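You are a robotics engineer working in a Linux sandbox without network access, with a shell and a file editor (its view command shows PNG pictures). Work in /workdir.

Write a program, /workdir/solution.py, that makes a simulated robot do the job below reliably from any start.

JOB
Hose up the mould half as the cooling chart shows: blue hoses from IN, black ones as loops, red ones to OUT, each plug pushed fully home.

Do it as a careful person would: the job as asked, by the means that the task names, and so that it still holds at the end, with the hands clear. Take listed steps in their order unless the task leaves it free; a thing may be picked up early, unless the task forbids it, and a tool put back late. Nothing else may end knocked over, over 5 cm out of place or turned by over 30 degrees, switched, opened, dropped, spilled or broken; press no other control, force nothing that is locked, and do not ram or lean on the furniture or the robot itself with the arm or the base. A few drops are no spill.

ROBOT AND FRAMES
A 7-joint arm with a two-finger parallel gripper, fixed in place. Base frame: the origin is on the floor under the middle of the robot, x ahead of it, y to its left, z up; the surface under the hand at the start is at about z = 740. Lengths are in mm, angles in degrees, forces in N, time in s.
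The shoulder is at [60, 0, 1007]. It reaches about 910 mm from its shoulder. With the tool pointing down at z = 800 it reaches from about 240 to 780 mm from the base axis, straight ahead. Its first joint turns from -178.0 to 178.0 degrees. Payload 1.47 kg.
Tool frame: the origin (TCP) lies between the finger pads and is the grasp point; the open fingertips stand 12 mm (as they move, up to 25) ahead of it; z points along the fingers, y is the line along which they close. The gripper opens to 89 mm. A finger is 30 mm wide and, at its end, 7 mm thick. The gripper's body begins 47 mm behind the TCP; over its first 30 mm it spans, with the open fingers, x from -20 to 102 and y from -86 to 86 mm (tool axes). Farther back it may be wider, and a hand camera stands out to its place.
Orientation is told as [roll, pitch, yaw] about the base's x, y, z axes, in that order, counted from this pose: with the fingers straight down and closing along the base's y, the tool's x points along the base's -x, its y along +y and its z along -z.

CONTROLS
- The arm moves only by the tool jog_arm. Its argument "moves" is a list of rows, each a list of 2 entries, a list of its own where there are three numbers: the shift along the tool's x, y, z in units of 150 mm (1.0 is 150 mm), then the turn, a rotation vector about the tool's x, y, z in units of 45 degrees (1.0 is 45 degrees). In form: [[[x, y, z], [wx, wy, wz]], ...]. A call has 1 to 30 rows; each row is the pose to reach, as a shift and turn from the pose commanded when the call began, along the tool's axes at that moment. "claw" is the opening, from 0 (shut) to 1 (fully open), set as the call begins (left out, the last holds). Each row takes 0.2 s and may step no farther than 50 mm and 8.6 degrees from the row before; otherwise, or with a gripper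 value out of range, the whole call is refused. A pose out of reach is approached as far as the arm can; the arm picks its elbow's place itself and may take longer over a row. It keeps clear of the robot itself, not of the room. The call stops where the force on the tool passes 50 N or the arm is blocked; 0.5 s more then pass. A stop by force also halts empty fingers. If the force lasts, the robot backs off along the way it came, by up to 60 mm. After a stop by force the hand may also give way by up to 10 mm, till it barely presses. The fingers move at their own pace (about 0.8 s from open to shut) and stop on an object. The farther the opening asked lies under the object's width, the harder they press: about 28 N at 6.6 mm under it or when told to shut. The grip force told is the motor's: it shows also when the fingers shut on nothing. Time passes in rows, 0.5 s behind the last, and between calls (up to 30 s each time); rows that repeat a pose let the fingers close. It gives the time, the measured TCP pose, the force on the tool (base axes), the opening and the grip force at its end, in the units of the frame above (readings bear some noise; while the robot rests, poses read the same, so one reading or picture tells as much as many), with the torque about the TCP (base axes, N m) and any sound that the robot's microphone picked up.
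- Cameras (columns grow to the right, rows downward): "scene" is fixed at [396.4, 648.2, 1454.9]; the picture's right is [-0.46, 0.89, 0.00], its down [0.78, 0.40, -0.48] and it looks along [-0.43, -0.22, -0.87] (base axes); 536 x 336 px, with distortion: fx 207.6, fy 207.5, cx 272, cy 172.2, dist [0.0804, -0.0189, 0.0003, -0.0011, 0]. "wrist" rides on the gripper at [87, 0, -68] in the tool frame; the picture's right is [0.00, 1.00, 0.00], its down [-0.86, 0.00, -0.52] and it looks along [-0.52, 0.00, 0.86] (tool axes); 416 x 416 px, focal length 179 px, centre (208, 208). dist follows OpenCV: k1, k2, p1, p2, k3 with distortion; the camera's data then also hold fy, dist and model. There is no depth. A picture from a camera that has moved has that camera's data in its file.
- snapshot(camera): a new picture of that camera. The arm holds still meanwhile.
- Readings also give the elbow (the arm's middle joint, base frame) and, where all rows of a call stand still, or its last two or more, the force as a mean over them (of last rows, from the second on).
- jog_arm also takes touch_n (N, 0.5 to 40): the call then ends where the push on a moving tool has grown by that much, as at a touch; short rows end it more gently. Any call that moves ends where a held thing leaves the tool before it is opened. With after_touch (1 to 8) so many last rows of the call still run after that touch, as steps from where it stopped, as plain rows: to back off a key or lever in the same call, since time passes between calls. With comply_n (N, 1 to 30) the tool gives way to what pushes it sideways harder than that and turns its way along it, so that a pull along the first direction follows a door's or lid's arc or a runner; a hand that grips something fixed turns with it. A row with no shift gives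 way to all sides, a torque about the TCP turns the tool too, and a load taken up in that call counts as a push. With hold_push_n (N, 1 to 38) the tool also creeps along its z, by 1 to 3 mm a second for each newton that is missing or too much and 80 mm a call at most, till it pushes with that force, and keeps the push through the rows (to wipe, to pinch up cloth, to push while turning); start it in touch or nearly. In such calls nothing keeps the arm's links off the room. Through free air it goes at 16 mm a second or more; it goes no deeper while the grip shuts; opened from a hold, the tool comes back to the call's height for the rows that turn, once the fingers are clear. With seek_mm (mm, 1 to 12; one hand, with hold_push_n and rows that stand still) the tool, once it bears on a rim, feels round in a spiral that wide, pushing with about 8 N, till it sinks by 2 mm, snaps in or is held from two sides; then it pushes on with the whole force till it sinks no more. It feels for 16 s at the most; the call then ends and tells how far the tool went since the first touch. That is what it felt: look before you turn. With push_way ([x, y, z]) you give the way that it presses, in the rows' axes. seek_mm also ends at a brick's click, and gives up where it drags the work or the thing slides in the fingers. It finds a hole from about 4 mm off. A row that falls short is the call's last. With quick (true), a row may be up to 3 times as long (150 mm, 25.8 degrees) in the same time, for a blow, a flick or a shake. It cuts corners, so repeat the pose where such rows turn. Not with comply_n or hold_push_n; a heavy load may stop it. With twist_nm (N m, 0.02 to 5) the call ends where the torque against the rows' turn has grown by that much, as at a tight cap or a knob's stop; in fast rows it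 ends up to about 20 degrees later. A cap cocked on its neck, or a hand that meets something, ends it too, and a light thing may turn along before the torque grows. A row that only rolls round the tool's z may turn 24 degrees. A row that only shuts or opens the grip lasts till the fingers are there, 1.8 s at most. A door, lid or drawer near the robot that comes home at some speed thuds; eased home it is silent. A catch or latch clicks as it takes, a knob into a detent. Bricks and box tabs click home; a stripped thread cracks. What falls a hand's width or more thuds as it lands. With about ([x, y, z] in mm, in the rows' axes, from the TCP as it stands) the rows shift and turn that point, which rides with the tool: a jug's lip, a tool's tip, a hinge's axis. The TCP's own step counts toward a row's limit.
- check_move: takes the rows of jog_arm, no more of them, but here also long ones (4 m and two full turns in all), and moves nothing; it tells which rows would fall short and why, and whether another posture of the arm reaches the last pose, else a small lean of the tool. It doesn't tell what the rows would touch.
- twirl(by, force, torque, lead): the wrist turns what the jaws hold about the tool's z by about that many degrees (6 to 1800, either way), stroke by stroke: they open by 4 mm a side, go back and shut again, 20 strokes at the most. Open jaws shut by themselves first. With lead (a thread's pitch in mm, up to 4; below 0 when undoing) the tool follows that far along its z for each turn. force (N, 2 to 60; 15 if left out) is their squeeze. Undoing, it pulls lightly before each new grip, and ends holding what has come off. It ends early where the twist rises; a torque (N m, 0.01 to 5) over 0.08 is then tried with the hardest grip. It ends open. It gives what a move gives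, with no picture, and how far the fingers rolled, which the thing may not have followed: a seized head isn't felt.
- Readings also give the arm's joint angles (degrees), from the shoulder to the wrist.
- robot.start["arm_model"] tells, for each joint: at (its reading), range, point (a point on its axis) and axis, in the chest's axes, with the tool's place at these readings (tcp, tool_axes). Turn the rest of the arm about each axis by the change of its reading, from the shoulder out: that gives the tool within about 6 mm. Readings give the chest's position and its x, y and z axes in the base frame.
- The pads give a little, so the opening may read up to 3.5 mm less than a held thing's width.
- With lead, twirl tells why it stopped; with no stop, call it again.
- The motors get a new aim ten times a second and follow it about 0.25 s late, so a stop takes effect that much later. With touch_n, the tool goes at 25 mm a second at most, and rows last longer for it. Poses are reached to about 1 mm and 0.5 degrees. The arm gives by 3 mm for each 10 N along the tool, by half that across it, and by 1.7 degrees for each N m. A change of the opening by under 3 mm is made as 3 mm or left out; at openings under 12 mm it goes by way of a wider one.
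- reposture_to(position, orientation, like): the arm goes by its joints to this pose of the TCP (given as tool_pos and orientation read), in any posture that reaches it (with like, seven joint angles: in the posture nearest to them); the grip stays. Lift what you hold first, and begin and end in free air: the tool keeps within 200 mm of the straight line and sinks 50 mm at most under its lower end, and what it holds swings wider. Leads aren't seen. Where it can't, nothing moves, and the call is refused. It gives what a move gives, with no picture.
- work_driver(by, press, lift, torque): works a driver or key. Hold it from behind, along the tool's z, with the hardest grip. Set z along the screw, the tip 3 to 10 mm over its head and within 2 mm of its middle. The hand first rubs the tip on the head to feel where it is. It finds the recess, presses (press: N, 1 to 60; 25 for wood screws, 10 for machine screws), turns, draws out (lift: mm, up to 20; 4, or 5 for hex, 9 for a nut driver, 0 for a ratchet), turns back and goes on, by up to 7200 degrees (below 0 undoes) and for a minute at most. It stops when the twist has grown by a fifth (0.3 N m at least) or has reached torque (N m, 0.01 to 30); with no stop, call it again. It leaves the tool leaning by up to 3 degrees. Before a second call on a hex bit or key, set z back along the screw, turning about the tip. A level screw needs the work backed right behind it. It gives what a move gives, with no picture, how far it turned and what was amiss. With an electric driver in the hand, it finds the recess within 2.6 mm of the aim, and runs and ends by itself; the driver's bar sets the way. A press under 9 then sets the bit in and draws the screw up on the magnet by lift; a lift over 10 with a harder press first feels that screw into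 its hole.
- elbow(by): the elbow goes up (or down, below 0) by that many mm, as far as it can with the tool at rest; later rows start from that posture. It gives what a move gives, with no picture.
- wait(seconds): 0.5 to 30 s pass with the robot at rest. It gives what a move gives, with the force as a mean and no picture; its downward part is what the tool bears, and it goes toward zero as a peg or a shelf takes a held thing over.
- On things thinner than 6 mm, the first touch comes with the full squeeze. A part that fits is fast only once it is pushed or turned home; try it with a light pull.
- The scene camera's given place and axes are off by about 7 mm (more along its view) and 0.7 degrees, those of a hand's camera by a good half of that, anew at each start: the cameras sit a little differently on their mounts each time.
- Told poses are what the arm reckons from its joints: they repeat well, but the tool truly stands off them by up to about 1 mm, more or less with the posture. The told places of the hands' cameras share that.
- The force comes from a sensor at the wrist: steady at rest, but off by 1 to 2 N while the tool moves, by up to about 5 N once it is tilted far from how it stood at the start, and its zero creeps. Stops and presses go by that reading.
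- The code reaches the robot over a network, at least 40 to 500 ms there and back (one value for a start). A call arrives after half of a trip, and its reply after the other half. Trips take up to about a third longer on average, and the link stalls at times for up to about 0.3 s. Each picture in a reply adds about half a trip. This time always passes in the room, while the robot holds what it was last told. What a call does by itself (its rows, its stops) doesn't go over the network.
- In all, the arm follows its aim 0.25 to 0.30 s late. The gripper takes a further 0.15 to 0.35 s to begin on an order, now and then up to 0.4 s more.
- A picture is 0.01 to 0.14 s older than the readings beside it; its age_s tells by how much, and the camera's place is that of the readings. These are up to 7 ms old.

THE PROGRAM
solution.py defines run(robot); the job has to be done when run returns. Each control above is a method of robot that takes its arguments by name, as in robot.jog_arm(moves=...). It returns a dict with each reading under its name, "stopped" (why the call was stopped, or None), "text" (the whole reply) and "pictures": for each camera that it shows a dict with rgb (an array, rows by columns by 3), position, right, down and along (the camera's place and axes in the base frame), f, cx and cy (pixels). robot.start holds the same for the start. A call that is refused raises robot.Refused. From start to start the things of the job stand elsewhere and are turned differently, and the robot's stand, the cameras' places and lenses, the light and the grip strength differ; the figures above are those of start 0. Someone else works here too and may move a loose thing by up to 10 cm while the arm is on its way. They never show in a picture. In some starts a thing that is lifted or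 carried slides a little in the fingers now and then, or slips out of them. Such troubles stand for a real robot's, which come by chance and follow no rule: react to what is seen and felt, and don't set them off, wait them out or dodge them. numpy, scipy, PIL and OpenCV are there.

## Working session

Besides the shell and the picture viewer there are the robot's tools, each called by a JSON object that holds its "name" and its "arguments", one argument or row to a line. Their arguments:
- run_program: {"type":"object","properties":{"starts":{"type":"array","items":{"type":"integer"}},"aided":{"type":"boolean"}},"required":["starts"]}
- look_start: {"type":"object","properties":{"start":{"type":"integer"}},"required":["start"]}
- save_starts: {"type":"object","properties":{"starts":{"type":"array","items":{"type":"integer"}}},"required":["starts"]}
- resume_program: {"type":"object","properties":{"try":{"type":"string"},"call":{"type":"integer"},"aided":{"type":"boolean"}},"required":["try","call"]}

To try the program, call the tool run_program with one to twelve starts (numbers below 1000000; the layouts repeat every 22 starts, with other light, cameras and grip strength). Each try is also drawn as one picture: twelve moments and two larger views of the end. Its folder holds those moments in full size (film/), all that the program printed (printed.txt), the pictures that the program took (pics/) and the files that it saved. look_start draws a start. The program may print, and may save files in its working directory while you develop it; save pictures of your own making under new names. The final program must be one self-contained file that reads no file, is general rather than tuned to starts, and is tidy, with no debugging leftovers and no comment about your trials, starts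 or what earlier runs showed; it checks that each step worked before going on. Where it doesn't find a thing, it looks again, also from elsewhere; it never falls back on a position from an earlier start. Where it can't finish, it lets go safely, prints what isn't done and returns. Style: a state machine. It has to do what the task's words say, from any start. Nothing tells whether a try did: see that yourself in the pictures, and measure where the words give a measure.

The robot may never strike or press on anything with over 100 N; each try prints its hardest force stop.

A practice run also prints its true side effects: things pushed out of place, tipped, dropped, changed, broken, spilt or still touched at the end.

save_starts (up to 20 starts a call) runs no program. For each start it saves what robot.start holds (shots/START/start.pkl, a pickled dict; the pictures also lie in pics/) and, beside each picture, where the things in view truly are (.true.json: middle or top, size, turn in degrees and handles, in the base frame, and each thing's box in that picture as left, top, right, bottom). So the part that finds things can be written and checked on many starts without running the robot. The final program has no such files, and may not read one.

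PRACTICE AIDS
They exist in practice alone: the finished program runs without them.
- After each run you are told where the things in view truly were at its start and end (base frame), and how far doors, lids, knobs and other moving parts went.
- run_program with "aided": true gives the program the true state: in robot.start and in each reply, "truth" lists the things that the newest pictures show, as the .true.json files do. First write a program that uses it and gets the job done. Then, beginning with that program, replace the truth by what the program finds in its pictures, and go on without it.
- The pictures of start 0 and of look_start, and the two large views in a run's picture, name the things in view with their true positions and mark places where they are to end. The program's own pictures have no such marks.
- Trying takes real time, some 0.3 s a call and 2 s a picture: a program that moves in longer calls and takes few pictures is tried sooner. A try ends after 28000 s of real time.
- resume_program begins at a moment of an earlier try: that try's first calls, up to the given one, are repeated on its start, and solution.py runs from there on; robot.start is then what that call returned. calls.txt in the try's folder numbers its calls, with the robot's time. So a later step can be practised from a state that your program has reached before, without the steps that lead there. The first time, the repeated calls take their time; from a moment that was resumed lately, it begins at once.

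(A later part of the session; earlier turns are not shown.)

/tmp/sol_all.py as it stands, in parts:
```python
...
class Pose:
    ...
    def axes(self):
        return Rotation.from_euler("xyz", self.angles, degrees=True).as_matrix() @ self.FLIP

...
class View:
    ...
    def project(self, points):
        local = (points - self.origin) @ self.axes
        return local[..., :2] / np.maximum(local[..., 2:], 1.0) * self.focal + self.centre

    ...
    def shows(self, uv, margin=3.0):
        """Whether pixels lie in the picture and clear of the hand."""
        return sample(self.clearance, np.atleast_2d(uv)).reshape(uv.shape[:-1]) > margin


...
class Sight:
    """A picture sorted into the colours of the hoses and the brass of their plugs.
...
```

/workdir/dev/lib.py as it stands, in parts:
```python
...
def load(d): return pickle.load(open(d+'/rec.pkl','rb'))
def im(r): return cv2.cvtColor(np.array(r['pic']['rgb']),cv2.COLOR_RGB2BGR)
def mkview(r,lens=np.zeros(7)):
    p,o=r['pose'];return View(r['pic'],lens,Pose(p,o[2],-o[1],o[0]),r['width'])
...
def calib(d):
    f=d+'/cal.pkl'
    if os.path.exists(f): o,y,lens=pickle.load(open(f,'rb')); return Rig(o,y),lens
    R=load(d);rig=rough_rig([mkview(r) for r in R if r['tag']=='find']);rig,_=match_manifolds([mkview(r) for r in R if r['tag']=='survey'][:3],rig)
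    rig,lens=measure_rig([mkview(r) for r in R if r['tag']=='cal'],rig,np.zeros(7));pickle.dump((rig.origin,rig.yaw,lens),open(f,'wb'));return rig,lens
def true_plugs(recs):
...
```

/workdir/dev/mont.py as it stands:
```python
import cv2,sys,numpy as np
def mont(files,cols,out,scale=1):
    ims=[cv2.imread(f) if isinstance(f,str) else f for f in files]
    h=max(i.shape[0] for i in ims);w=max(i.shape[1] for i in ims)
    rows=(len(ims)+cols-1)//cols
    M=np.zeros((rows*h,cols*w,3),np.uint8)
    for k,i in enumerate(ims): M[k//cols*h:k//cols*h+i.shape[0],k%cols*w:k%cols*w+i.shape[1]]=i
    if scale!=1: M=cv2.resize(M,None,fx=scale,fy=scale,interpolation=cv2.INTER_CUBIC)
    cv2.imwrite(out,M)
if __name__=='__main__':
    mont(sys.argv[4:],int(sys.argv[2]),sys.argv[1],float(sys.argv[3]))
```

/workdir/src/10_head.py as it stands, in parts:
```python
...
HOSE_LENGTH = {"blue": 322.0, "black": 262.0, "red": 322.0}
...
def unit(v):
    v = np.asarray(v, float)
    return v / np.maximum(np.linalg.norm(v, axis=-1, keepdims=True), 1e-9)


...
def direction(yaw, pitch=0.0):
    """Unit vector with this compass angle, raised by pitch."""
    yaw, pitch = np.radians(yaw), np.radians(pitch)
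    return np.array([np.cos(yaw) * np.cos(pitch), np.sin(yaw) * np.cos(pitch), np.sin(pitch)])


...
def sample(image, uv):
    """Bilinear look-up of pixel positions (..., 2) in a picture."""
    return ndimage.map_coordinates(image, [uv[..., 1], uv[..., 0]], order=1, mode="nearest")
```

```bash
cd /workdir && cat src/25_hand.py src/30_view.py src/40_rig.py
```

```text
def fingertip_reach(opening):
    """How far the fingertips stand ahead of the TCP; they ride on 55 mm links."""
    return np.sqrt(55.0 ** 2 - (opening / 2 - 9.0) ** 2) - 30.0


def hand_parts(opening):
    """The corners of the hand's convex parts in tool axes: both fingertips, then the
    fingers' roots and links, the body and the camera."""
    gap, tip = opening / 2, fingertip_reach(opening)
    outlines = [(15.5, [(gap, tip), (gap + 7, tip), (gap + 13, tip - 37), (gap, tip - 37)]),
                (13.0, [(gap + 2, tip - 35), (gap + 17, tip - 35), (gap + 35, tip - 60),
                        (gap + 2, tip - 52)]),
                (14.0, [(gap + 2, tip - 46), (gap + 35, tip - 58), (gap / 1.6 + 56, tip / 2 - 72),
                        (60, -95), (10, -76)])]
    parts = [np.array([(x, side * y, z) for y, z in outline for x in (-half, half)])
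             for half, outline in outlines for side in (-1, 1)]
    for layers in (((-20, 20, 42, -47), (-40, 40, 55, -110)), ((70, 103, 23, -54), (70, 103, 23, -90))):
        parts.append(np.array([(x, y, z) for back, front, half, z in layers
                               for x in (back, front) for y in (-half, half)], float))
    return parts


# ---------------------------------------------------------------------------- pictures

class View:
    """A wrist picture.  The lens holds what calibration adds to the camera's told data:
    a shift and a turn in its own axes and a change of its focal length."""

    def __init__(self, picture, lens, pose, opening):
        self.picture, self.pose, self.opening = picture, pose, opening
        self.calibrate(lens)
        rgb = np.asarray(picture["rgb"], np.float32) + 1.0
        plain = rgb[rgb.max(axis=2) < 1.45 * rgb.min(axis=2)]
        plain = plain[plain[:, 1] > 0.8 * np.median(plain[:, 1])]
        cast = np.median(plain / plain.mean(axis=1, keepdims=True), axis=0)
        self.rgb = rgb / cast.astype(np.float32)
        self.grey = self.rgb.mean(axis=2)
        hand = self.silhouette([pose.position + part @ pose.axes.T
                                for part in hand_parts(opening)[:-1]])
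        hand[[0, -1]], hand[:, [0, -1]] = True, True
        self.clearance = ndimage.distance_transform_edt(~hand)

    def calibrate(self, lens):
        p = self.picture
        told = np.column_stack([p["right"], p["down"], p["along"]])
        self.origin = p["position"] + told @ lens[:3]
        self.axes = told @ Rotation.from_rotvec(lens[3:6]).as_matrix()
        self.focal = p["f"] * (1.0 + lens[6])
        self.centre = np.array([p["cx"], p["cy"]]) - 0.5

    def project(self, points):
        local = (points - self.origin) @ self.axes
        return local[..., :2] / np.maximum(local[..., 2:], 1.0) * self.focal + self.centre

    def rays(self, uv):
        flat = (np.asarray(uv, float) - self.centre) / self.focal
        return unit(np.concatenate([flat, np.ones_like(flat[..., :1])], axis=-1) @ self.axes.T)

    def on_level(self, uv, z):
        rays = self.rays(uv)
        return self.origin + rays * ((z - self.origin[2]) / np.minimum(rays[..., 2:], -1e-3))

    def silhouette(self, solids):
        """Mask of convex solids, each given by its corners."""
        mask = np.zeros(self.grey.shape, np.uint8)
        for corners in solids:
            outline = cv2.convexHull((16 * self.project(corners).clip(-4000, 4000)).astype(np.int32))
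            cv2.fillConvexPoly(mask, outline, 1, shift=4)
        return mask > 0

    def shows(self, uv, margin=3.0):
        """Whether pixels lie in the picture and clear of the hand."""
        return sample(self.clearance, np.atleast_2d(uv)).reshape(uv.shape[:-1]) > margin


# ---------------------------------------------------------------------------- the rig

class Rig:
    def __init__(self, origin, yaw):
        self.origin, self.yaw = np.array(origin, float), float(yaw)
        self.inward, self.left = direction(yaw), direction(yaw + 90.0)
        self.axes = np.column_stack([self.inward, self.left, UP])
        self.bench = self.origin[2] - PORT_HEIGHT

    def local(self, points):
        return (points - self.origin) @ self.axes

    def world(self, *local):
        return self.origin + self.axes @ local

    def above_bench(self, ahead, left, height):
        return self.world(ahead, left, height - PORT_HEIGHT)

    def port(self, name):
        return self.world(0.0, PORTS[name], 0.0)

    def corners(self, box, side=1):
        return self.origin + (np.array(list(itertools.product(*zip(*box)))) * [1, side, 1]) @ self.axes.T

    def manifolds(self):
        """The corners of the IN block and of the OUT block."""
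        return [self.corners(MANIFOLD, side) for side in (1, -1)]


def manifold_masks(view):
    """Where the picture shows thick blue things and thick red things."""
    red, green, blue = np.moveaxis(view.rgb, 2, 0)
    masks = []
    for mask in ((blue > 1.9 * red) & (blue > 1.4 * green) & (blue > 35),
                 (red > 2.1 * green) & (red > 2.1 * blue) & (red > 45)):
        mask = cv2.morphologyEx(mask.astype(np.uint8), cv2.MORPH_CLOSE, np.ones((3, 3), np.uint8))
        mask = ndimage.binary_fill_holes(mask).astype(np.uint8)
        masks.append(cv2.morphologyEx(mask, cv2.MORPH_OPEN, np.ones((9, 9), np.uint8)))
    return masks


def manifold_spots(view):
    """For blue and for red, where blocks of a manifold's size stand on the bench."""
    spots = []
    for mask in manifold_masks(view):
        count, labels = cv2.connectedComponents(mask)
        found = []
        for label in range(1, count):
            points = view.on_level(np.argwhere(labels == label)[:, ::-1], NOMINAL_BENCH + 65.0)
            spread = np.sqrt(np.abs(np.linalg.eigvalsh(np.cov(points[:, :2].T))))
            middle = points.mean(axis=0)
            if 9.0 < spread[0] and spread[1] < 60.0 and np.hypot(*middle[:2]) < 1000.0:
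                found.append(middle)
        spots.append(found)
    return spots


def rough_rig(views):
    """The rig as told by a blue and a red block at the right distance, or None."""
    blues, reds = ([spot for spots in column for spot in spots]
                   for column in zip(*map(manifold_spots, views)))
    pairs = []
    for blue, red in itertools.product(blues, reds):
        middle, yaw = (blue + red) / 2, compass(blue - red) - 90.0
        error = abs(np.linalg.norm(blue - red) - MANIFOLD_SPAN)
        if error < 70.0 and abs(wrap(compass(middle) - yaw)) < 60.0:
            pairs.append((error, middle - 15.0 * direction(yaw), yaw))
    if not pairs:
        return None
    _, middle, yaw = min(pairs, key=lambda pair: pair[0])
    return Rig([middle[0], middle[1], NOMINAL_BENCH + PORT_HEIGHT], yaw)


def match_manifolds(views, rig):
    """Shift a rough rig till its manifolds cover the blue and the red blocks in the
    pictures.  Gives the rig and the share by which the worse of the two overlaps."""
    masks = [[mask > 0 for mask in manifold_masks(view)] for view in views]

    def placed(x):
        return Rig(rig.world(x[0], x[1], 0.0), rig.yaw + x[2] / 5.0)

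    def overlaps(x):
        common, drawn = np.zeros(2), np.ones(2)
        for view, pair in zip(views, masks):
            for k, block in enumerate(placed(x).manifolds()):
                outline = view.silhouette([block]) & (view.clearance > 6.0)
                common[k] += np.count_nonzero(outline & pair[k])
                drawn[k] += np.count_nonzero(outline)
        return common / drawn

    x = np.zeros(3)
    for stride in (16.0, 8.0, 4.0, 2.0):
        for _ in range(6):
            trials = [x] + [x + sign * stride * axis for axis in np.eye(3) for sign in (-1, 1)]
            best = int(np.argmax([overlaps(trial).sum() for trial in trials]))
            x = trials[best]
            if best == 0:
                break
    return placed(x), overlaps(x).min()


def port_scores(view, rig, name, reach, pitch):
    """How much the face round a port looks like a brass ring and like a dark bore, for
    each shift up to reach.  Gives the two maps and the face point of each entry."""
    span = np.arange(-reach - 13.0, reach + 13.01, pitch)
    points = rig.port(name) + span[None, :, None] * rig.left + span[:, None, None] * UP
    uv = view.project(points)
    half = int(round(13.0 / pitch))
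    radius = np.hypot(*np.mgrid[-half:half + 1, -half:half + 1]) * pitch
    ring = np.exp(-((radius - 10.0) / 1.6) ** 2).astype(np.float32)
    bore = (ramp(radius, 2.0, 3.8) - 0.45 * ramp(radius, 4.2, 6.0)).astype(np.float32)
    brass = sample(view.rgb[..., 1] - view.rgb[..., 2], uv)
    ring_score = cv2.matchTemplate(brass, ring, cv2.TM_CCOEFF_NORMED)
    bore_score = cv2.matchTemplate(sample(view.grey, uv), bore, cv2.TM_CCOEFF_NORMED,
                                   mask=(radius < 7.0).astype(np.float32))
    inner = (slice(half, -half),) * 2
    seen = view.shows(uv[inner], margin=6.0)
    return np.nan_to_num(ring_score) * seen, np.nan_to_num(bore_score).clip(-1, 1) * seen, points[inner]


def ports_in_sight(view, rig):
    names = []
    for name in PORTS:
        sight = rig.port(name) - view.origin
        if (view.shows(view.project(rig.port(name)), margin=8.0) and np.linalg.norm(sight) < 330.0
                and unit(sight) @ rig.inward > 0.42):
            names.append(name)
    return names


def sight_ports(view, rig, reach):
    """The pixel of each empty port that is found within reach of where the rig has it."""
    sightings = {}
    for name in ports_in_sight(view, rig):
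        ring, bore, points = port_scores(view, rig, name, reach, 0.5)
        score = ndimage.gaussian_filter(ndimage.maximum_filter(ring, 5) + bore, 0.7)
        row, column = np.unravel_index(score.argmax(), score.shape)
        inside = 0 < row < score.shape[0] - 1 and 0 < column < score.shape[1] - 1
        if inside and bore[row, column] > 0.55 and score[row, column] > 1.0:
            near = (slice(max(row - 3, 0), row + 4), slice(max(column - 3, 0), column + 4))
            weight = np.maximum(bore[near] - 0.85 * bore[near].max(), 0.0)
            point = (points[near] * weight[..., None]).sum(axis=(0, 1)) / weight.sum()
            sightings[name] = view.project(point)
    return sightings


def fit_rig(views, sightings, rig, lens):
    """The rig's pose and the lens that explain the sightings best, and their misfit."""
    prior = np.array([4.0, 4.0, 4.0, 0.008, 0.008, 0.008, 0.004])

    def errors(x):
        trial = Rig(x[:3], x[3])
        rows = []
        for view, seen in zip(views, sightings):
            view.calibrate(x[4:])
            rows += [view.project(trial.port(name)) - uv for name, uv in seen.items()]
        return np.concatenate(rows)

    def residuals(x):
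        level = (x[2] - NOMINAL_BENCH - PORT_HEIGHT) / 10.0
        return np.concatenate([errors(x) / 0.5, x[4:] / prior, [level]])

    x = least_squares(residuals, np.concatenate([rig.origin, [rig.yaw], lens]), loss="soft_l1",
                      x_scale=np.concatenate([[4.0, 4.0, 4.0, 0.5], prior])).x
    return Rig(x[:3], x[3]), x[4:], float(np.median(np.abs(errors(x))))


def measure_rig(views, rig, lens):
    """Refine a rough rig and calibrate the wrist camera on its ports."""
    for reach in (20.0, 10.0, 4.0):
        sightings = [sight_ports(view, rig, reach) for view in views]
        if sum(len(seen) >= 2 for seen in sightings) < 3:
            raise Trouble("too few ports were seen")
        rig, lens, misfit = fit_rig(views, sightings, rig, lens)
    names = set().union(*sightings)
    if misfit > 0.8 or len(names) < len(PORTS) - 1:
        raise Trouble("the ports that were seen do not fit the mould")
    return rig, lens
```

```bash
cd /workdir && cat src/50_plugs.py dev/lib.py dev/collect_main.py dev/t_plugs.py
```

```text
# ---------------------------------------------------------------------------- plugs and hoses

class Sight:
    """A picture sorted into the colours of the hoses and the brass of their plugs.
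    For each colour, `shade` tells how much a pixel has it and `known` whether the pixel
    can tell at all, which it cannot on the hand or on a like-coloured part of the rig."""

    def __init__(self, view, rig):
        self.view = view
        red, green, blue = np.moveaxis(view.rgb, 2, 0)
        self.shade = {"brass": ramp((green - blue) / (green + blue + 12.0), 0.07, 0.35),
                      "red": ramp((red - green) / (red + green + 12.0), 0.13, 0.44),
                      "blue": ramp((blue - red) / (blue + red + 12.0), 0.10, 0.46)}
        self.shade["red"] *= 1.0 - ramp(self.shade["brass"], 0.3, 0.9)
        size = int(np.clip(45.0 * view.focal / (view.origin[2] - rig.bench), 15, 75)) | 1
        ground = cv2.morphologyEx(cv2.GaussianBlur(view.grey, (0, 0), 1.0), cv2.MORPH_CLOSE,
                                  cv2.getStructuringElement(cv2.MORPH_ELLIPSE, (size, size)))
        coloured = ramp(sum(self.shade.values()), 0.0, 0.5)
        self.shade["black"] = ramp(1.0 - view.grey / ground, 0.24, 0.54) * (1.0 - coloured)

        def beside(solids):
            mask = view.silhouette(solids).astype(np.uint8)
            return (cv2.dilate(mask, np.ones((5, 5), np.uint8)) == 0) & (view.clearance > 2.0)

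        blocks = rig.manifolds()
        rings = [rig.corners(((-2.0, at - 12.0, -12.0), (0.0, at + 12.0, 12.0))) for at in PORTS.values()]
        self.known = {"brass": beside(rings), "blue": beside(blocks[:1]), "red": beside(blocks[1:]),
                      "black": beside(blocks + [rig.corners(MOULD), rig.corners(BASE_PLATE)])}
        self.known = {name: mask.astype(np.float32) for name, mask in self.known.items()}

    def look_up(self, colour, points):
        """The shade at points in space, and whether it is known there."""
        uv = self.view.project(points)
        ahead = (points - self.view.origin) @ self.view.axes[:, 2] > 15.0
        return sample(self.shade[colour], uv), (sample(self.known[colour], uv) > 0.9) & ahead


def evidence(sights, colour, points):
    """The mean shade of points over the pictures that show them, and how many do."""
    shade, known = map(np.array, zip(*(sight.look_up(colour, points) for sight in sights)))
    count = known.sum(axis=0)
    return (shade * known).sum(axis=0) / np.maximum(count, 1), count


class Plug:
    def __init__(self, colour, centre, yaw, pitch=0.0, quality=0.0):
        self.colour, self.centre = colour, np.array(centre, float)
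        self.yaw, self.pitch, self.quality = float(yaw), float(pitch), quality
        self.axis = direction(yaw, pitch)

    def at(self, along):
        return self.centre + np.multiply.outer(along, self.axis)

    def varied(self, x):
        return Plug(self.colour, self.centre + x[:3], self.yaw + x[3], self.pitch + x[4], self.quality)

    def rings(self, profile):
        side = direction(self.yaw + 90.0)
        angles = np.linspace(0.0, 2 * np.pi, 16, endpoint=False)[:, None]
        circle = np.cos(angles) * side + np.sin(angles) * np.cross(self.axis, side)
        return np.concatenate([self.at(along) + radius * circle for along, radius in profile])


class PlugPatch:
    """The part of one picture round a plug, for comparing with drawings of it."""

    FINE = 4

    def __init__(self, sight, plug):
        self.view = sight.view
        uv = self.view.project(plug.rings(((-27.0, 14.0), (17.0, 14.0))))
        limit = np.array(self.view.grey.shape[::-1])
        self.low = np.clip(np.floor(uv.min(axis=0)) - 2, 0, limit - 4).astype(int)
        high = np.clip(np.ceil(uv.max(axis=0)) + 2, self.low + 4, limit).astype(int)
        self.size = high - self.low
        window = (slice(self.low[1], high[1]), slice(self.low[0], high[0]))
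        self.shade = np.stack([cv2.GaussianBlur(sight.shade[c][window], (0, 0), 0.6)
                               for c in (plug.colour, "brass")])
        self.weight = np.stack([sight.known[c][window] for c in (plug.colour, "brass")])
        others = sum(sight.shade[c][window] for c in ("blue", "red") if c != plug.colour)
        self.weight *= 1.0 - ramp(others, 0.2, 0.7)

    def draw(self, plug):
        stub = ((-26.0, HOSE_RADIUS), (-20.0, HOSE_RADIUS))
        layers = [(stub, (255, 0)), (PLUG_BODY, (255, 0)), (PLUG_COLLAR, (0, 255))]
        if (self.view.origin - plug.centre) @ plug.axis < PLUG_COLLAR[0][0]:
            layers.reverse()
        canvas = np.zeros((self.size[1] * self.FINE, self.size[0] * self.FINE, 2), np.uint8)
        for profile, paint in layers:
            uv = (self.view.project(plug.rings(profile)) - self.low + 0.5) * self.FINE - 0.5
            outline = cv2.convexHull((16 * uv.clip(-8000, 8000)).astype(np.int32))
            cv2.fillConvexPoly(canvas, outline, paint, shift=4)
        small = cv2.resize(canvas, tuple(map(int, self.size)), interpolation=cv2.INTER_AREA)
        return np.moveaxis(cv2.GaussianBlur(small.astype(np.float32) / 255.0, (0, 0), 0.9), 2, 0)

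    def errors(self, plug):
        return (self.weight * (self.draw(plug) - self.shade)).ravel()

    def cover(self, plug):
        """For body and collar: the area drawn in plain sight, and how much of it is seen."""
        drawn = self.draw(plug) * self.weight
        return drawn.sum(axis=(1, 2)), np.minimum(drawn, self.shade).sum(axis=(1, 2))


def fit_plug(sights, plug, doubt=(30.0, 30.0, 6.0, 60.0, 15.0), frame=np.eye(3)):
    """Move a plug till its drawing matches the pictures.  The doubt tells how far it may
    stray along the axes of frame, in yaw and in pitch."""
    start, x, doubt = plug, np.zeros(5), np.array(doubt)

    def placed(x):
        return start.varied(np.concatenate([frame @ x[:3], x[3:]]))

    for _ in range(2):
        patches = [PlugPatch(sight, placed(x)) for sight in sights
                   if sight.look_up("brass", placed(x).at([-8.0, 0.0, 6.0]))[1].any()]
        if not patches:
            return Plug(plug.colour, plug.centre, plug.yaw, plug.pitch)

        def errors(x):
            return np.concatenate([p.errors(placed(x)) for p in patches] + [1.5 * x / doubt])

        now = errors(x)
        for _ in range(6):
            nudges = np.diag([0.6, 0.6, 0.6, 2.5, 2.5])
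            slope = np.column_stack([(errors(x + d) - errors(x - d)) / (2 * d.sum()) for d in nudges])
            step = -np.linalg.solve(slope.T @ slope, slope.T @ now)
            trials = [(errors(x + share * step), share) for share in (2.0, 1.0, 0.4)]
            then, share = min(trials, key=lambda trial: trial[0] @ trial[0])
            if then @ then >= now @ now:
                break
            x, now = x + share * step, then
    plug = placed(x)
    drawn, seen = np.sum([p.cover(plug) for p in patches], axis=0)
    plug.quality = float(np.min(seen / (drawn + 4.0)))
    return plug


def brass_spots(sights, rig):
    """Where the pictures agree on a patch of brass over the bench."""
    heights = rig.bench + np.arange(PLUG_RADIUS, 100.0, 2.0)
    spots = []
    for sight in sights:
        mask = (sight.shade["brass"] * sight.known["brass"] > 0.6).astype(np.uint8)
        _, _, stats, middles = cv2.connectedComponentsWithStats(mask)
        for area, uv in zip(stats[1:, cv2.CC_STAT_AREA], middles[1:]):
            points = np.array([sight.view.on_level(uv, z) for z in heights])
            shade, count = evidence(sights, "brass", points)
            score = ndimage.gaussian_filter1d(shade, 1.5) * (1.0 - 0.5 / np.maximum(count, 1))
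            best = np.argmax(score - 0.002 * (heights - heights[0]))
            ahead, left, _ = rig.local(points[best])
            on_bench = -420.0 < ahead < (0.0 if abs(left) < 320.0 else 160.0) and abs(left) < 650.0
            if area >= 5 and on_bench and shade[best] > 0.4:
                spots.append((score[best], points[best]))
    kept = []
    for _, point in sorted(spots, key=lambda spot: -spot[0]):
        if all(np.linalg.norm(point - other) > 10.0 for other in kept):
            kept.append(point)
    return kept


def plug_at_brass(sights, spot):
    """The plug whose collar is this patch of brass."""
    angles = list(itertools.product(np.arange(0.0, 360.0, 10.0), (0.0, -20.0, 20.0, -45.0)))
    axes = np.array([direction(*pair) for pair in angles])
    sides = np.array([direction(yaw + 90.0) for yaw, _ in angles])
    pattern = np.array([(-back, side) for back in (9, 13, 17, 21) for side in (-5.5, 0, 5.5)]
                       + [(-back, 0) for back in (25, 29, 33)])
    points = spot + pattern[:, :1] * axes[:, None] + pattern[:, 1:] * sides[:, None]
    guesses = []
    for colour in HOSE_LENGTH:
        shade, count = evidence(sights, colour, points)
        score = np.where(count > 0, shade, 0.45).mean(axis=1) - 0.1 * np.abs(axes[:, 2])
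        best = int(score.argmax())
        guesses.append((score[best], Plug(colour, spot - 6.0 * axes[best], *angles[best])))
    score, guess = max(guesses, key=lambda pair: pair[0])
    return fit_plug(sights, guess) if score > 0.35 else guess


def find_plugs(sights, rig):
    """All plugs that are not in a port."""
    plugs = []
    found = [plug_at_brass(sights, spot) for spot in brass_spots(sights, rig)]
    for plug in sorted(found, key=lambda plug: -plug.quality):
        in_port = min(np.linalg.norm(plug.at(10.0) - rig.port(name)) for name in PORTS) < 14.0
        if plug.quality > 0.5 and not in_port and all(
                np.linalg.norm(plug.at(3.0) - other.at(3.0)) > 12.0 for other in plugs):
            plugs.append(plug)
    return plugs
import glob,pickle,sys,cv2,numpy as np
sys.path.insert(0,'/workdir/dev')
from mont import mont
_src=''.join(open(f).read() for f in sorted(glob.glob('/workdir/src/*.py')))
open('/tmp/sol_all.py','w').write(_src)
exec(compile(_src,'/tmp/sol_all.py','exec'),globals())
def load(d): return pickle.load(open(d+'/rec.pkl','rb'))
def im(r): return cv2.cvtColor(np.array(r['pic']['rgb']),cv2.COLOR_RGB2BGR)
def mkview(r,lens=np.zeros(7)):
    p,o=r['pose'];return View(r['pic'],lens,Pose(p,o[2],-o[1],o[0]),r['width'])
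import os
def calib(d):
    f=d+'/cal.pkl'
    if os.path.exists(f): o,y,lens=pickle.load(open(f,'rb')); return Rig(o,y),lens
    R=load(d);rig=rough_rig([mkview(r) for r in R if r['tag']=='find']);rig,_=match_manifolds([mkview(r) for r in R if r['tag']=='survey'][:3],rig)
    rig,lens=measure_rig([mkview(r) for r in R if r['tag']=='cal'],rig,np.zeros(7));pickle.dump((rig.origin,rig.yaw,lens),open(f,'wb'));return rig,lens
def true_plugs(recs):
    T={}
    for r in recs:
        for t in r['truth'] or []: T[(t['name'],tuple(t['centre']))]=t
    ends=[(t['name'],np.array(c)) for t in T.values() if 'corners' in t for c in t['corners']];out=[]
    for t in T.values():
        if 'plug' in t['name']:
            c=np.array(t['centre']);out.append((t['name'].split()[0],c,t['yaw'],t['tilt']))
    return out
def ortho(V,rig,s=2.0):
    a,l=np.mgrid[60:-460:-s,620:-620:-s];P=rig.origin+np.stack([a,l,0*a-44],-1)@rig.axes.T
    best=np.zeros(a.shape);I=np.zeros(a.shape+(3,))
    for v in V:
        uv=v.project(P);w=v.shows(uv)/np.linalg.norm(P-v.origin,axis=-1)*(((P-v.origin)@v.axes[:,2])>10)
        m=w>best;best[m]=w[m]
        for c in range(3): I[...,2-c][m]=sample(v.rgb[...,c],uv)[m]
    return I.clip(0,255).astype(np.uint8)

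import pickle
def run(robot):
    arm=Arm(robot); lens=np.zeros(7); rec=[]
    def snap(tag):
        r=robot.snapshot(camera='wrist'); rec.append(dict(tag=tag,pic=dict(r['pictures']['wrist']),truth=r.get('truth'),pose=(arm.reading['tool_pos'],arm.reading['orientation']),q=arm.reading['joint angles'],width=arm.width))
        return View(r['pictures']['wrist'],lens,arm.pose,arm.width)
    def go(*p,**k):
        try: arm.travel(*p,**k)
        except Trouble as e: print('trouble',e,arm.reading['joint angles'],arm.miss(p[-1]))
    try:
        views=[]; rig=None
        for k,b in enumerate((30,-15,75)):
            p=SHOULDER+400*direction(b)+UP*70
            g=Pose(p,b+360-20,15)
            if k==0: arm.reposture(g)
            else: go(g,swing=True)
            views.append(snap('find')); rig=rough_rig(views)
            if rig: break
        def facing(p,rel,side):
            w=wrist_angle(p,yaw_within_travel(p,rig.yaw+rel,side*180))
            return yaw_within_travel(p,rig.yaw+rel,side*180)+side*max(0,side*w-160)
        def visit(tag,*L):
            V=[]
            for (a,l,h,rel,pitch,roll,side) in L:
                p=rig.above_bench(a,l,h); go(Pose(p,facing(p,rel,side),pitch,roll))
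                if tag: V.append(snap(tag))
            return V
        V=visit('survey',(-190,-280,240,0,0,0,-1),(-170,0,240,0,0,0,-1),(-190,280,240,0,0,0,-1))
        rig,ov=match_manifolds(V,rig)
        visit('chart',(-50,80,330,0,40,0,-1))
        views=visit('cal',(-130,200,130,-10,30,0,-1),(-70,250,110,-10,0,0,-1),(-100,100,130,-35,20,25,-1),(-80,0,120,-25,0,-20,-1))
        visit(None,(-160,0,160,0,0,0,-1),(-160,0,160,0,0,0,1))
        views+=visit('cal',(-80,0,120,25,0,20,1),(-100,-100,130,35,20,-25,1),(-70,-250,110,10,0,0,1),(-130,-200,130,10,30,0,1))
        try:
            r0=rig;rig,lens=measure_rig(views,rig,lens); print('rig',k,round(ov,2),r0.local(rig.origin).round(1),rig.origin.round(1),round(rig.yaw,2),lens.round(4))
        except Trouble as e: print(e)
        visit('survey',(-190,-280,240,0,0,0,1),(-170,0,240,0,0,0,1),(-190,280,240,0,0,0,1))
    finally:
        pickle.dump(rec,open('rec.pkl','wb'))
import sys,time; sys.path.insert(0,'/workdir/dev')
from lib import *
E=[]
for d in sys.argv[1:]:
    R=load(d);rig,lens=calib(d);S=[r for r in R if r['tag']=='survey']
    t=time.time();sg=[Sight(mkview(r,lens),rig) for r in S];t1=time.time();P=find_plugs(sg,rig);T=true_plugs(R);out=[]
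    for n,c,y,tl in T:
        p=min(P,key=lambda p:np.linalg.norm(p.centre-c));e=p.centre-c
        dy=(p.yaw-y-90+90)%180-90
        if np.linalg.norm(e)>10 or p.colour!=n: out.append(('MISS',n,rig.local(c).round()));continue
        E.append([e@p.axis,e@direction(p.yaw+90),e[2],dy,p.pitch,p.quality,n=='black'])
        if np.linalg.norm(e)>3 or abs(dy)>5 or abs(p.pitch)>7: out.append((n,rig.local(c).round(),np.round(E[-1],1)))
    print(d,len(P),len(T),round(t1-t,2),round(time.time()-t1,2),round(min(p.quality for p in P),2),out)
E=np.array(E)
for k in (0,1): m=E[:,6]==k;print(E[m].mean(0).round(2),E[m].std(0).round(2))
```

```bash
cd /workdir && cat > dev/t1.py <<'E'
import sys; sys.path.insert(0,'/workdir/dev')
from lib import *
rows=[]
for d in ['runs/010_start0','runs/010_start2','runs/010_start5']:
    R=load(d);rig,lens=calib(d);S=[r for r in R if r['tag']=='survey']
    s=Sight(mkview(S[2],lens),rig)
    a=s.view.rgb[...,::-1].clip(0,255).astype(np.uint8)
    b=(np.dstack([s.shade['blue'],s.shade['brass'],s.shade['red']])*255).astype(np.uint8)
    c=(np.dstack([s.shade['black']]*3)*255).astype(np.uint8)
    rows.append(np.hstack([cv2.resize(x,None,fx=1.4,fy=1.4) for x in (im(S[2]),b,c)]))
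cv2.imwrite('dev/a.png',np.vstack(rows))
E
python3 dev/t1.py
```

```text
(no output)
```

View /workdir/dev/a.png

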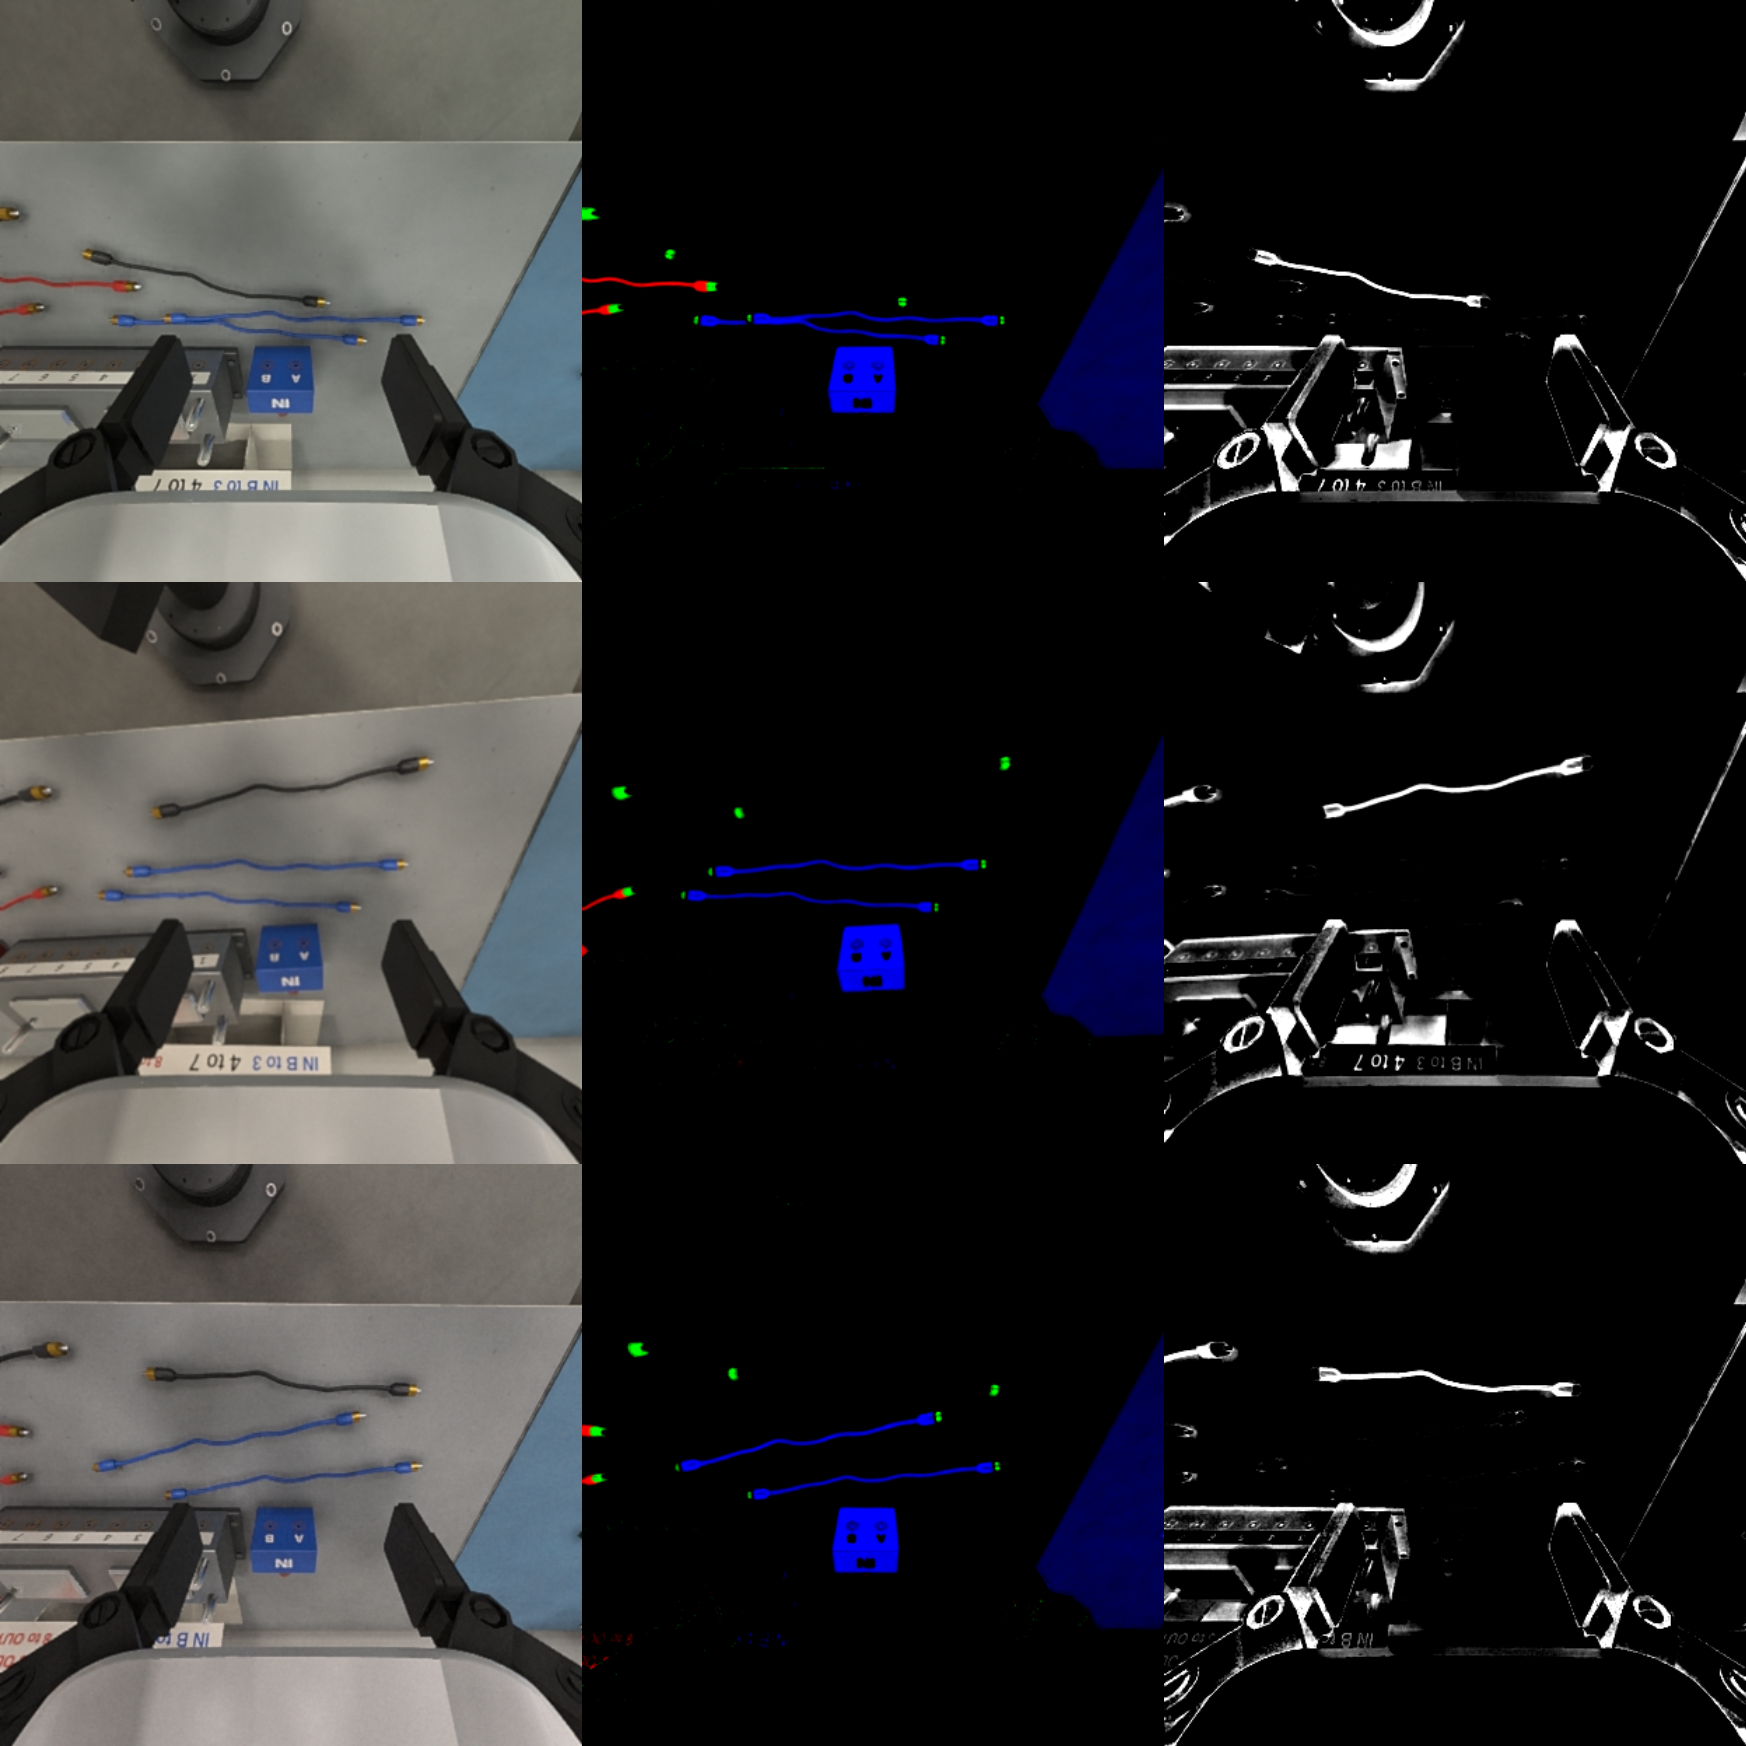

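```bash
cd /workdir && cat > dev/t1.py <<'E'
import sys; sys.path.insert(0,'/workdir/dev')
from lib import *
rows=[]
for d in ['runs/010_start2','runs/010_start5']:
    R=load(d);rig,lens=calib(d);T=true_plugs(R)
    L=[]
    for col in ('blue','red','black'):
        best=None
        for r in R:
            v=mkview(r,lens)
            for n,c,y,tl in T:
                uv=v.project(c)
                if n==col and v.shows(uv,25) and (c-v.origin)@v.axes[:,2]>50:
                    dist=np.linalg.norm(c-v.origin)
                    if best is None or dist<best[0]: best=(dist,r,uv,v)
        dist,r,uv,v=best;x,y=uv.astype(int);p=im(r)[y-24:y+24,x-24:x+24]
        ycc=cv2.cvtColor(p,cv2.COLOR_BGR2YCrCb)
        L.append(np.vstack([cv2.resize(q,None,fx=4,fy=4,interpolation=cv2.INTER_NEAREST) for q in (p,np.dstack([ycc[...,0]]*3),np.dstack([(128+(ycc[...,2].astype(float)-128)*2.5).clip(0,255).astype(np.uint8)]*3))]));print(col,dist)
    rows.append(np.hstack(L))
cv2.imwrite('dev/a.png',np.hstack(rows))
E
python3 dev/t1.py; ls runs/006_start0 | head -30
```

```text
blue 180.05934073115992
red 170.6564353282545
black 170.01494854743424
blue 198.9968615951173
red 175.46193476969688
black 172.98350617038147
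calls.txt
film
film.png
g0.pkl
g1.pkl
g2.pkl
g3.pkl
g4.pkl
g5.pkl
g6.pkl
g7.pkl
g8.pkl
pics
printed.txt
solution.py
```

View /workdir/dev/a.png

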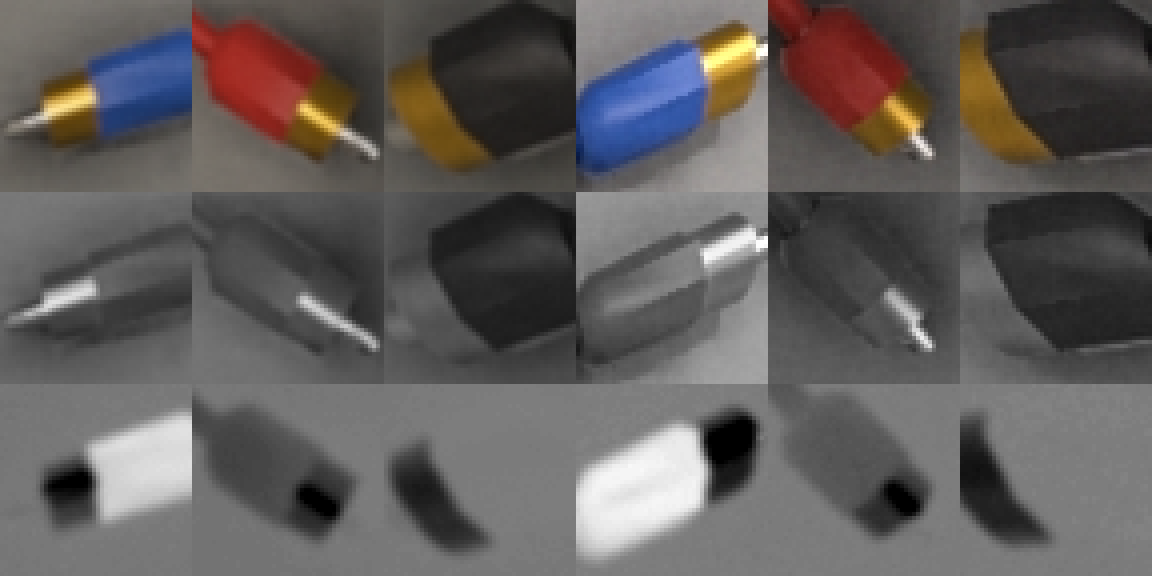

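```bash
cd /workdir && cat > dev/t1.py <<'E'
import sys; sys.path.insert(0,'/workdir/dev')
from lib import *
# mean rectified picture of plugs seen from nearly square-on, and colour statistics
acc={c:[] for c in HOSE_LENGTH}
a,s=np.meshgrid(np.arange(-45,25.01,.25),np.arange(-14,14.01,.25))
for k in range(11):
    d=f'runs/010_start{k}';R=load(d);rig,lens=calib(d);T=true_plugs(R)
    for r in R:
        v=mkview(r,lens)
        for n,c,y,tl in T:
            uv=v.project(c);ray=unit(c-v.origin);dist=np.linalg.norm(c-v.origin)
            ax=direction(y+90)
            if not(v.shows(uv,22) and ray@v.axes[:,2]>.6 and abs(ray@ax)<.17 and dist<270): continue
            side=unit(np.cross(ray,ax))
            P=c+a[...,None]*ax+s[...,None]*side
            I=np.dstack([sample(v.rgb[...,j],v.project(P)) for j in range(3)])
            def yel(I,c0): return (I[40:72,c0-12:c0+12,1]-I[40:72,c0-12:c0+12,2]).mean()
            if yel(I,180+22)<yel(I,180-22):
                P=c-a[...,None]*ax+s[...,None]*side
                I=np.dstack([sample(v.rgb[...,j],v.project(P)) for j in range(3)])
            g=np.median(sample(v.grey,v.project(c+np.array([direction(t)*30 for t in range(0,360,10)]))))
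            acc[n].append(I/g)
L=[]
for n in acc:
    M=np.median(acc[n],0);print(n,len(acc[n]),'body',M[36:76,130:170].mean((0,1)).round(2),'collar',M[36:76,194:212].mean((0,1)).round(2),'hose',M[52:60,70:90].mean((0,1)).round(2),'shadow',M[4:10,130:170].mean((0,1)).round(2))
    I=cv2.resize((M[...,::-1]*150).clip(0,255).astype(np.uint8),None,fx=3,fy=3)
    for t in range(-40,25,5): cv2.line(I,(int((t+45)*12),0),(int((t+45)*12),12 if t%10 else 24),(0,255,0),1)
    for t in range(-10,11,5): cv2.line(I,(830,int((t+14)*12)),(843,int((t+14)*12)),(0,255,0),1)
    L.append(I)
cv2.imwrite('dev/a.png',np.vstack(L))
E
python3 dev/t1.py
```

```text
blue 16 body [0.55 0.84 1.54] collar [1.54 1.21 0.48] hose [0.72 0.82 0.94] shadow [0.83 0.85 0.89]
black 8 body [0.44 0.44 0.45] collar [1.08 0.81 0.24] hose [0.44 0.43 0.45] shadow [0.83 0.84 0.84]
red 12 body [1.41 0.44 0.4 ] collar [1.32 1.01 0.32] hose [1.35 0.44 0.41] shadow [0.81 0.8  0.8 ]
```

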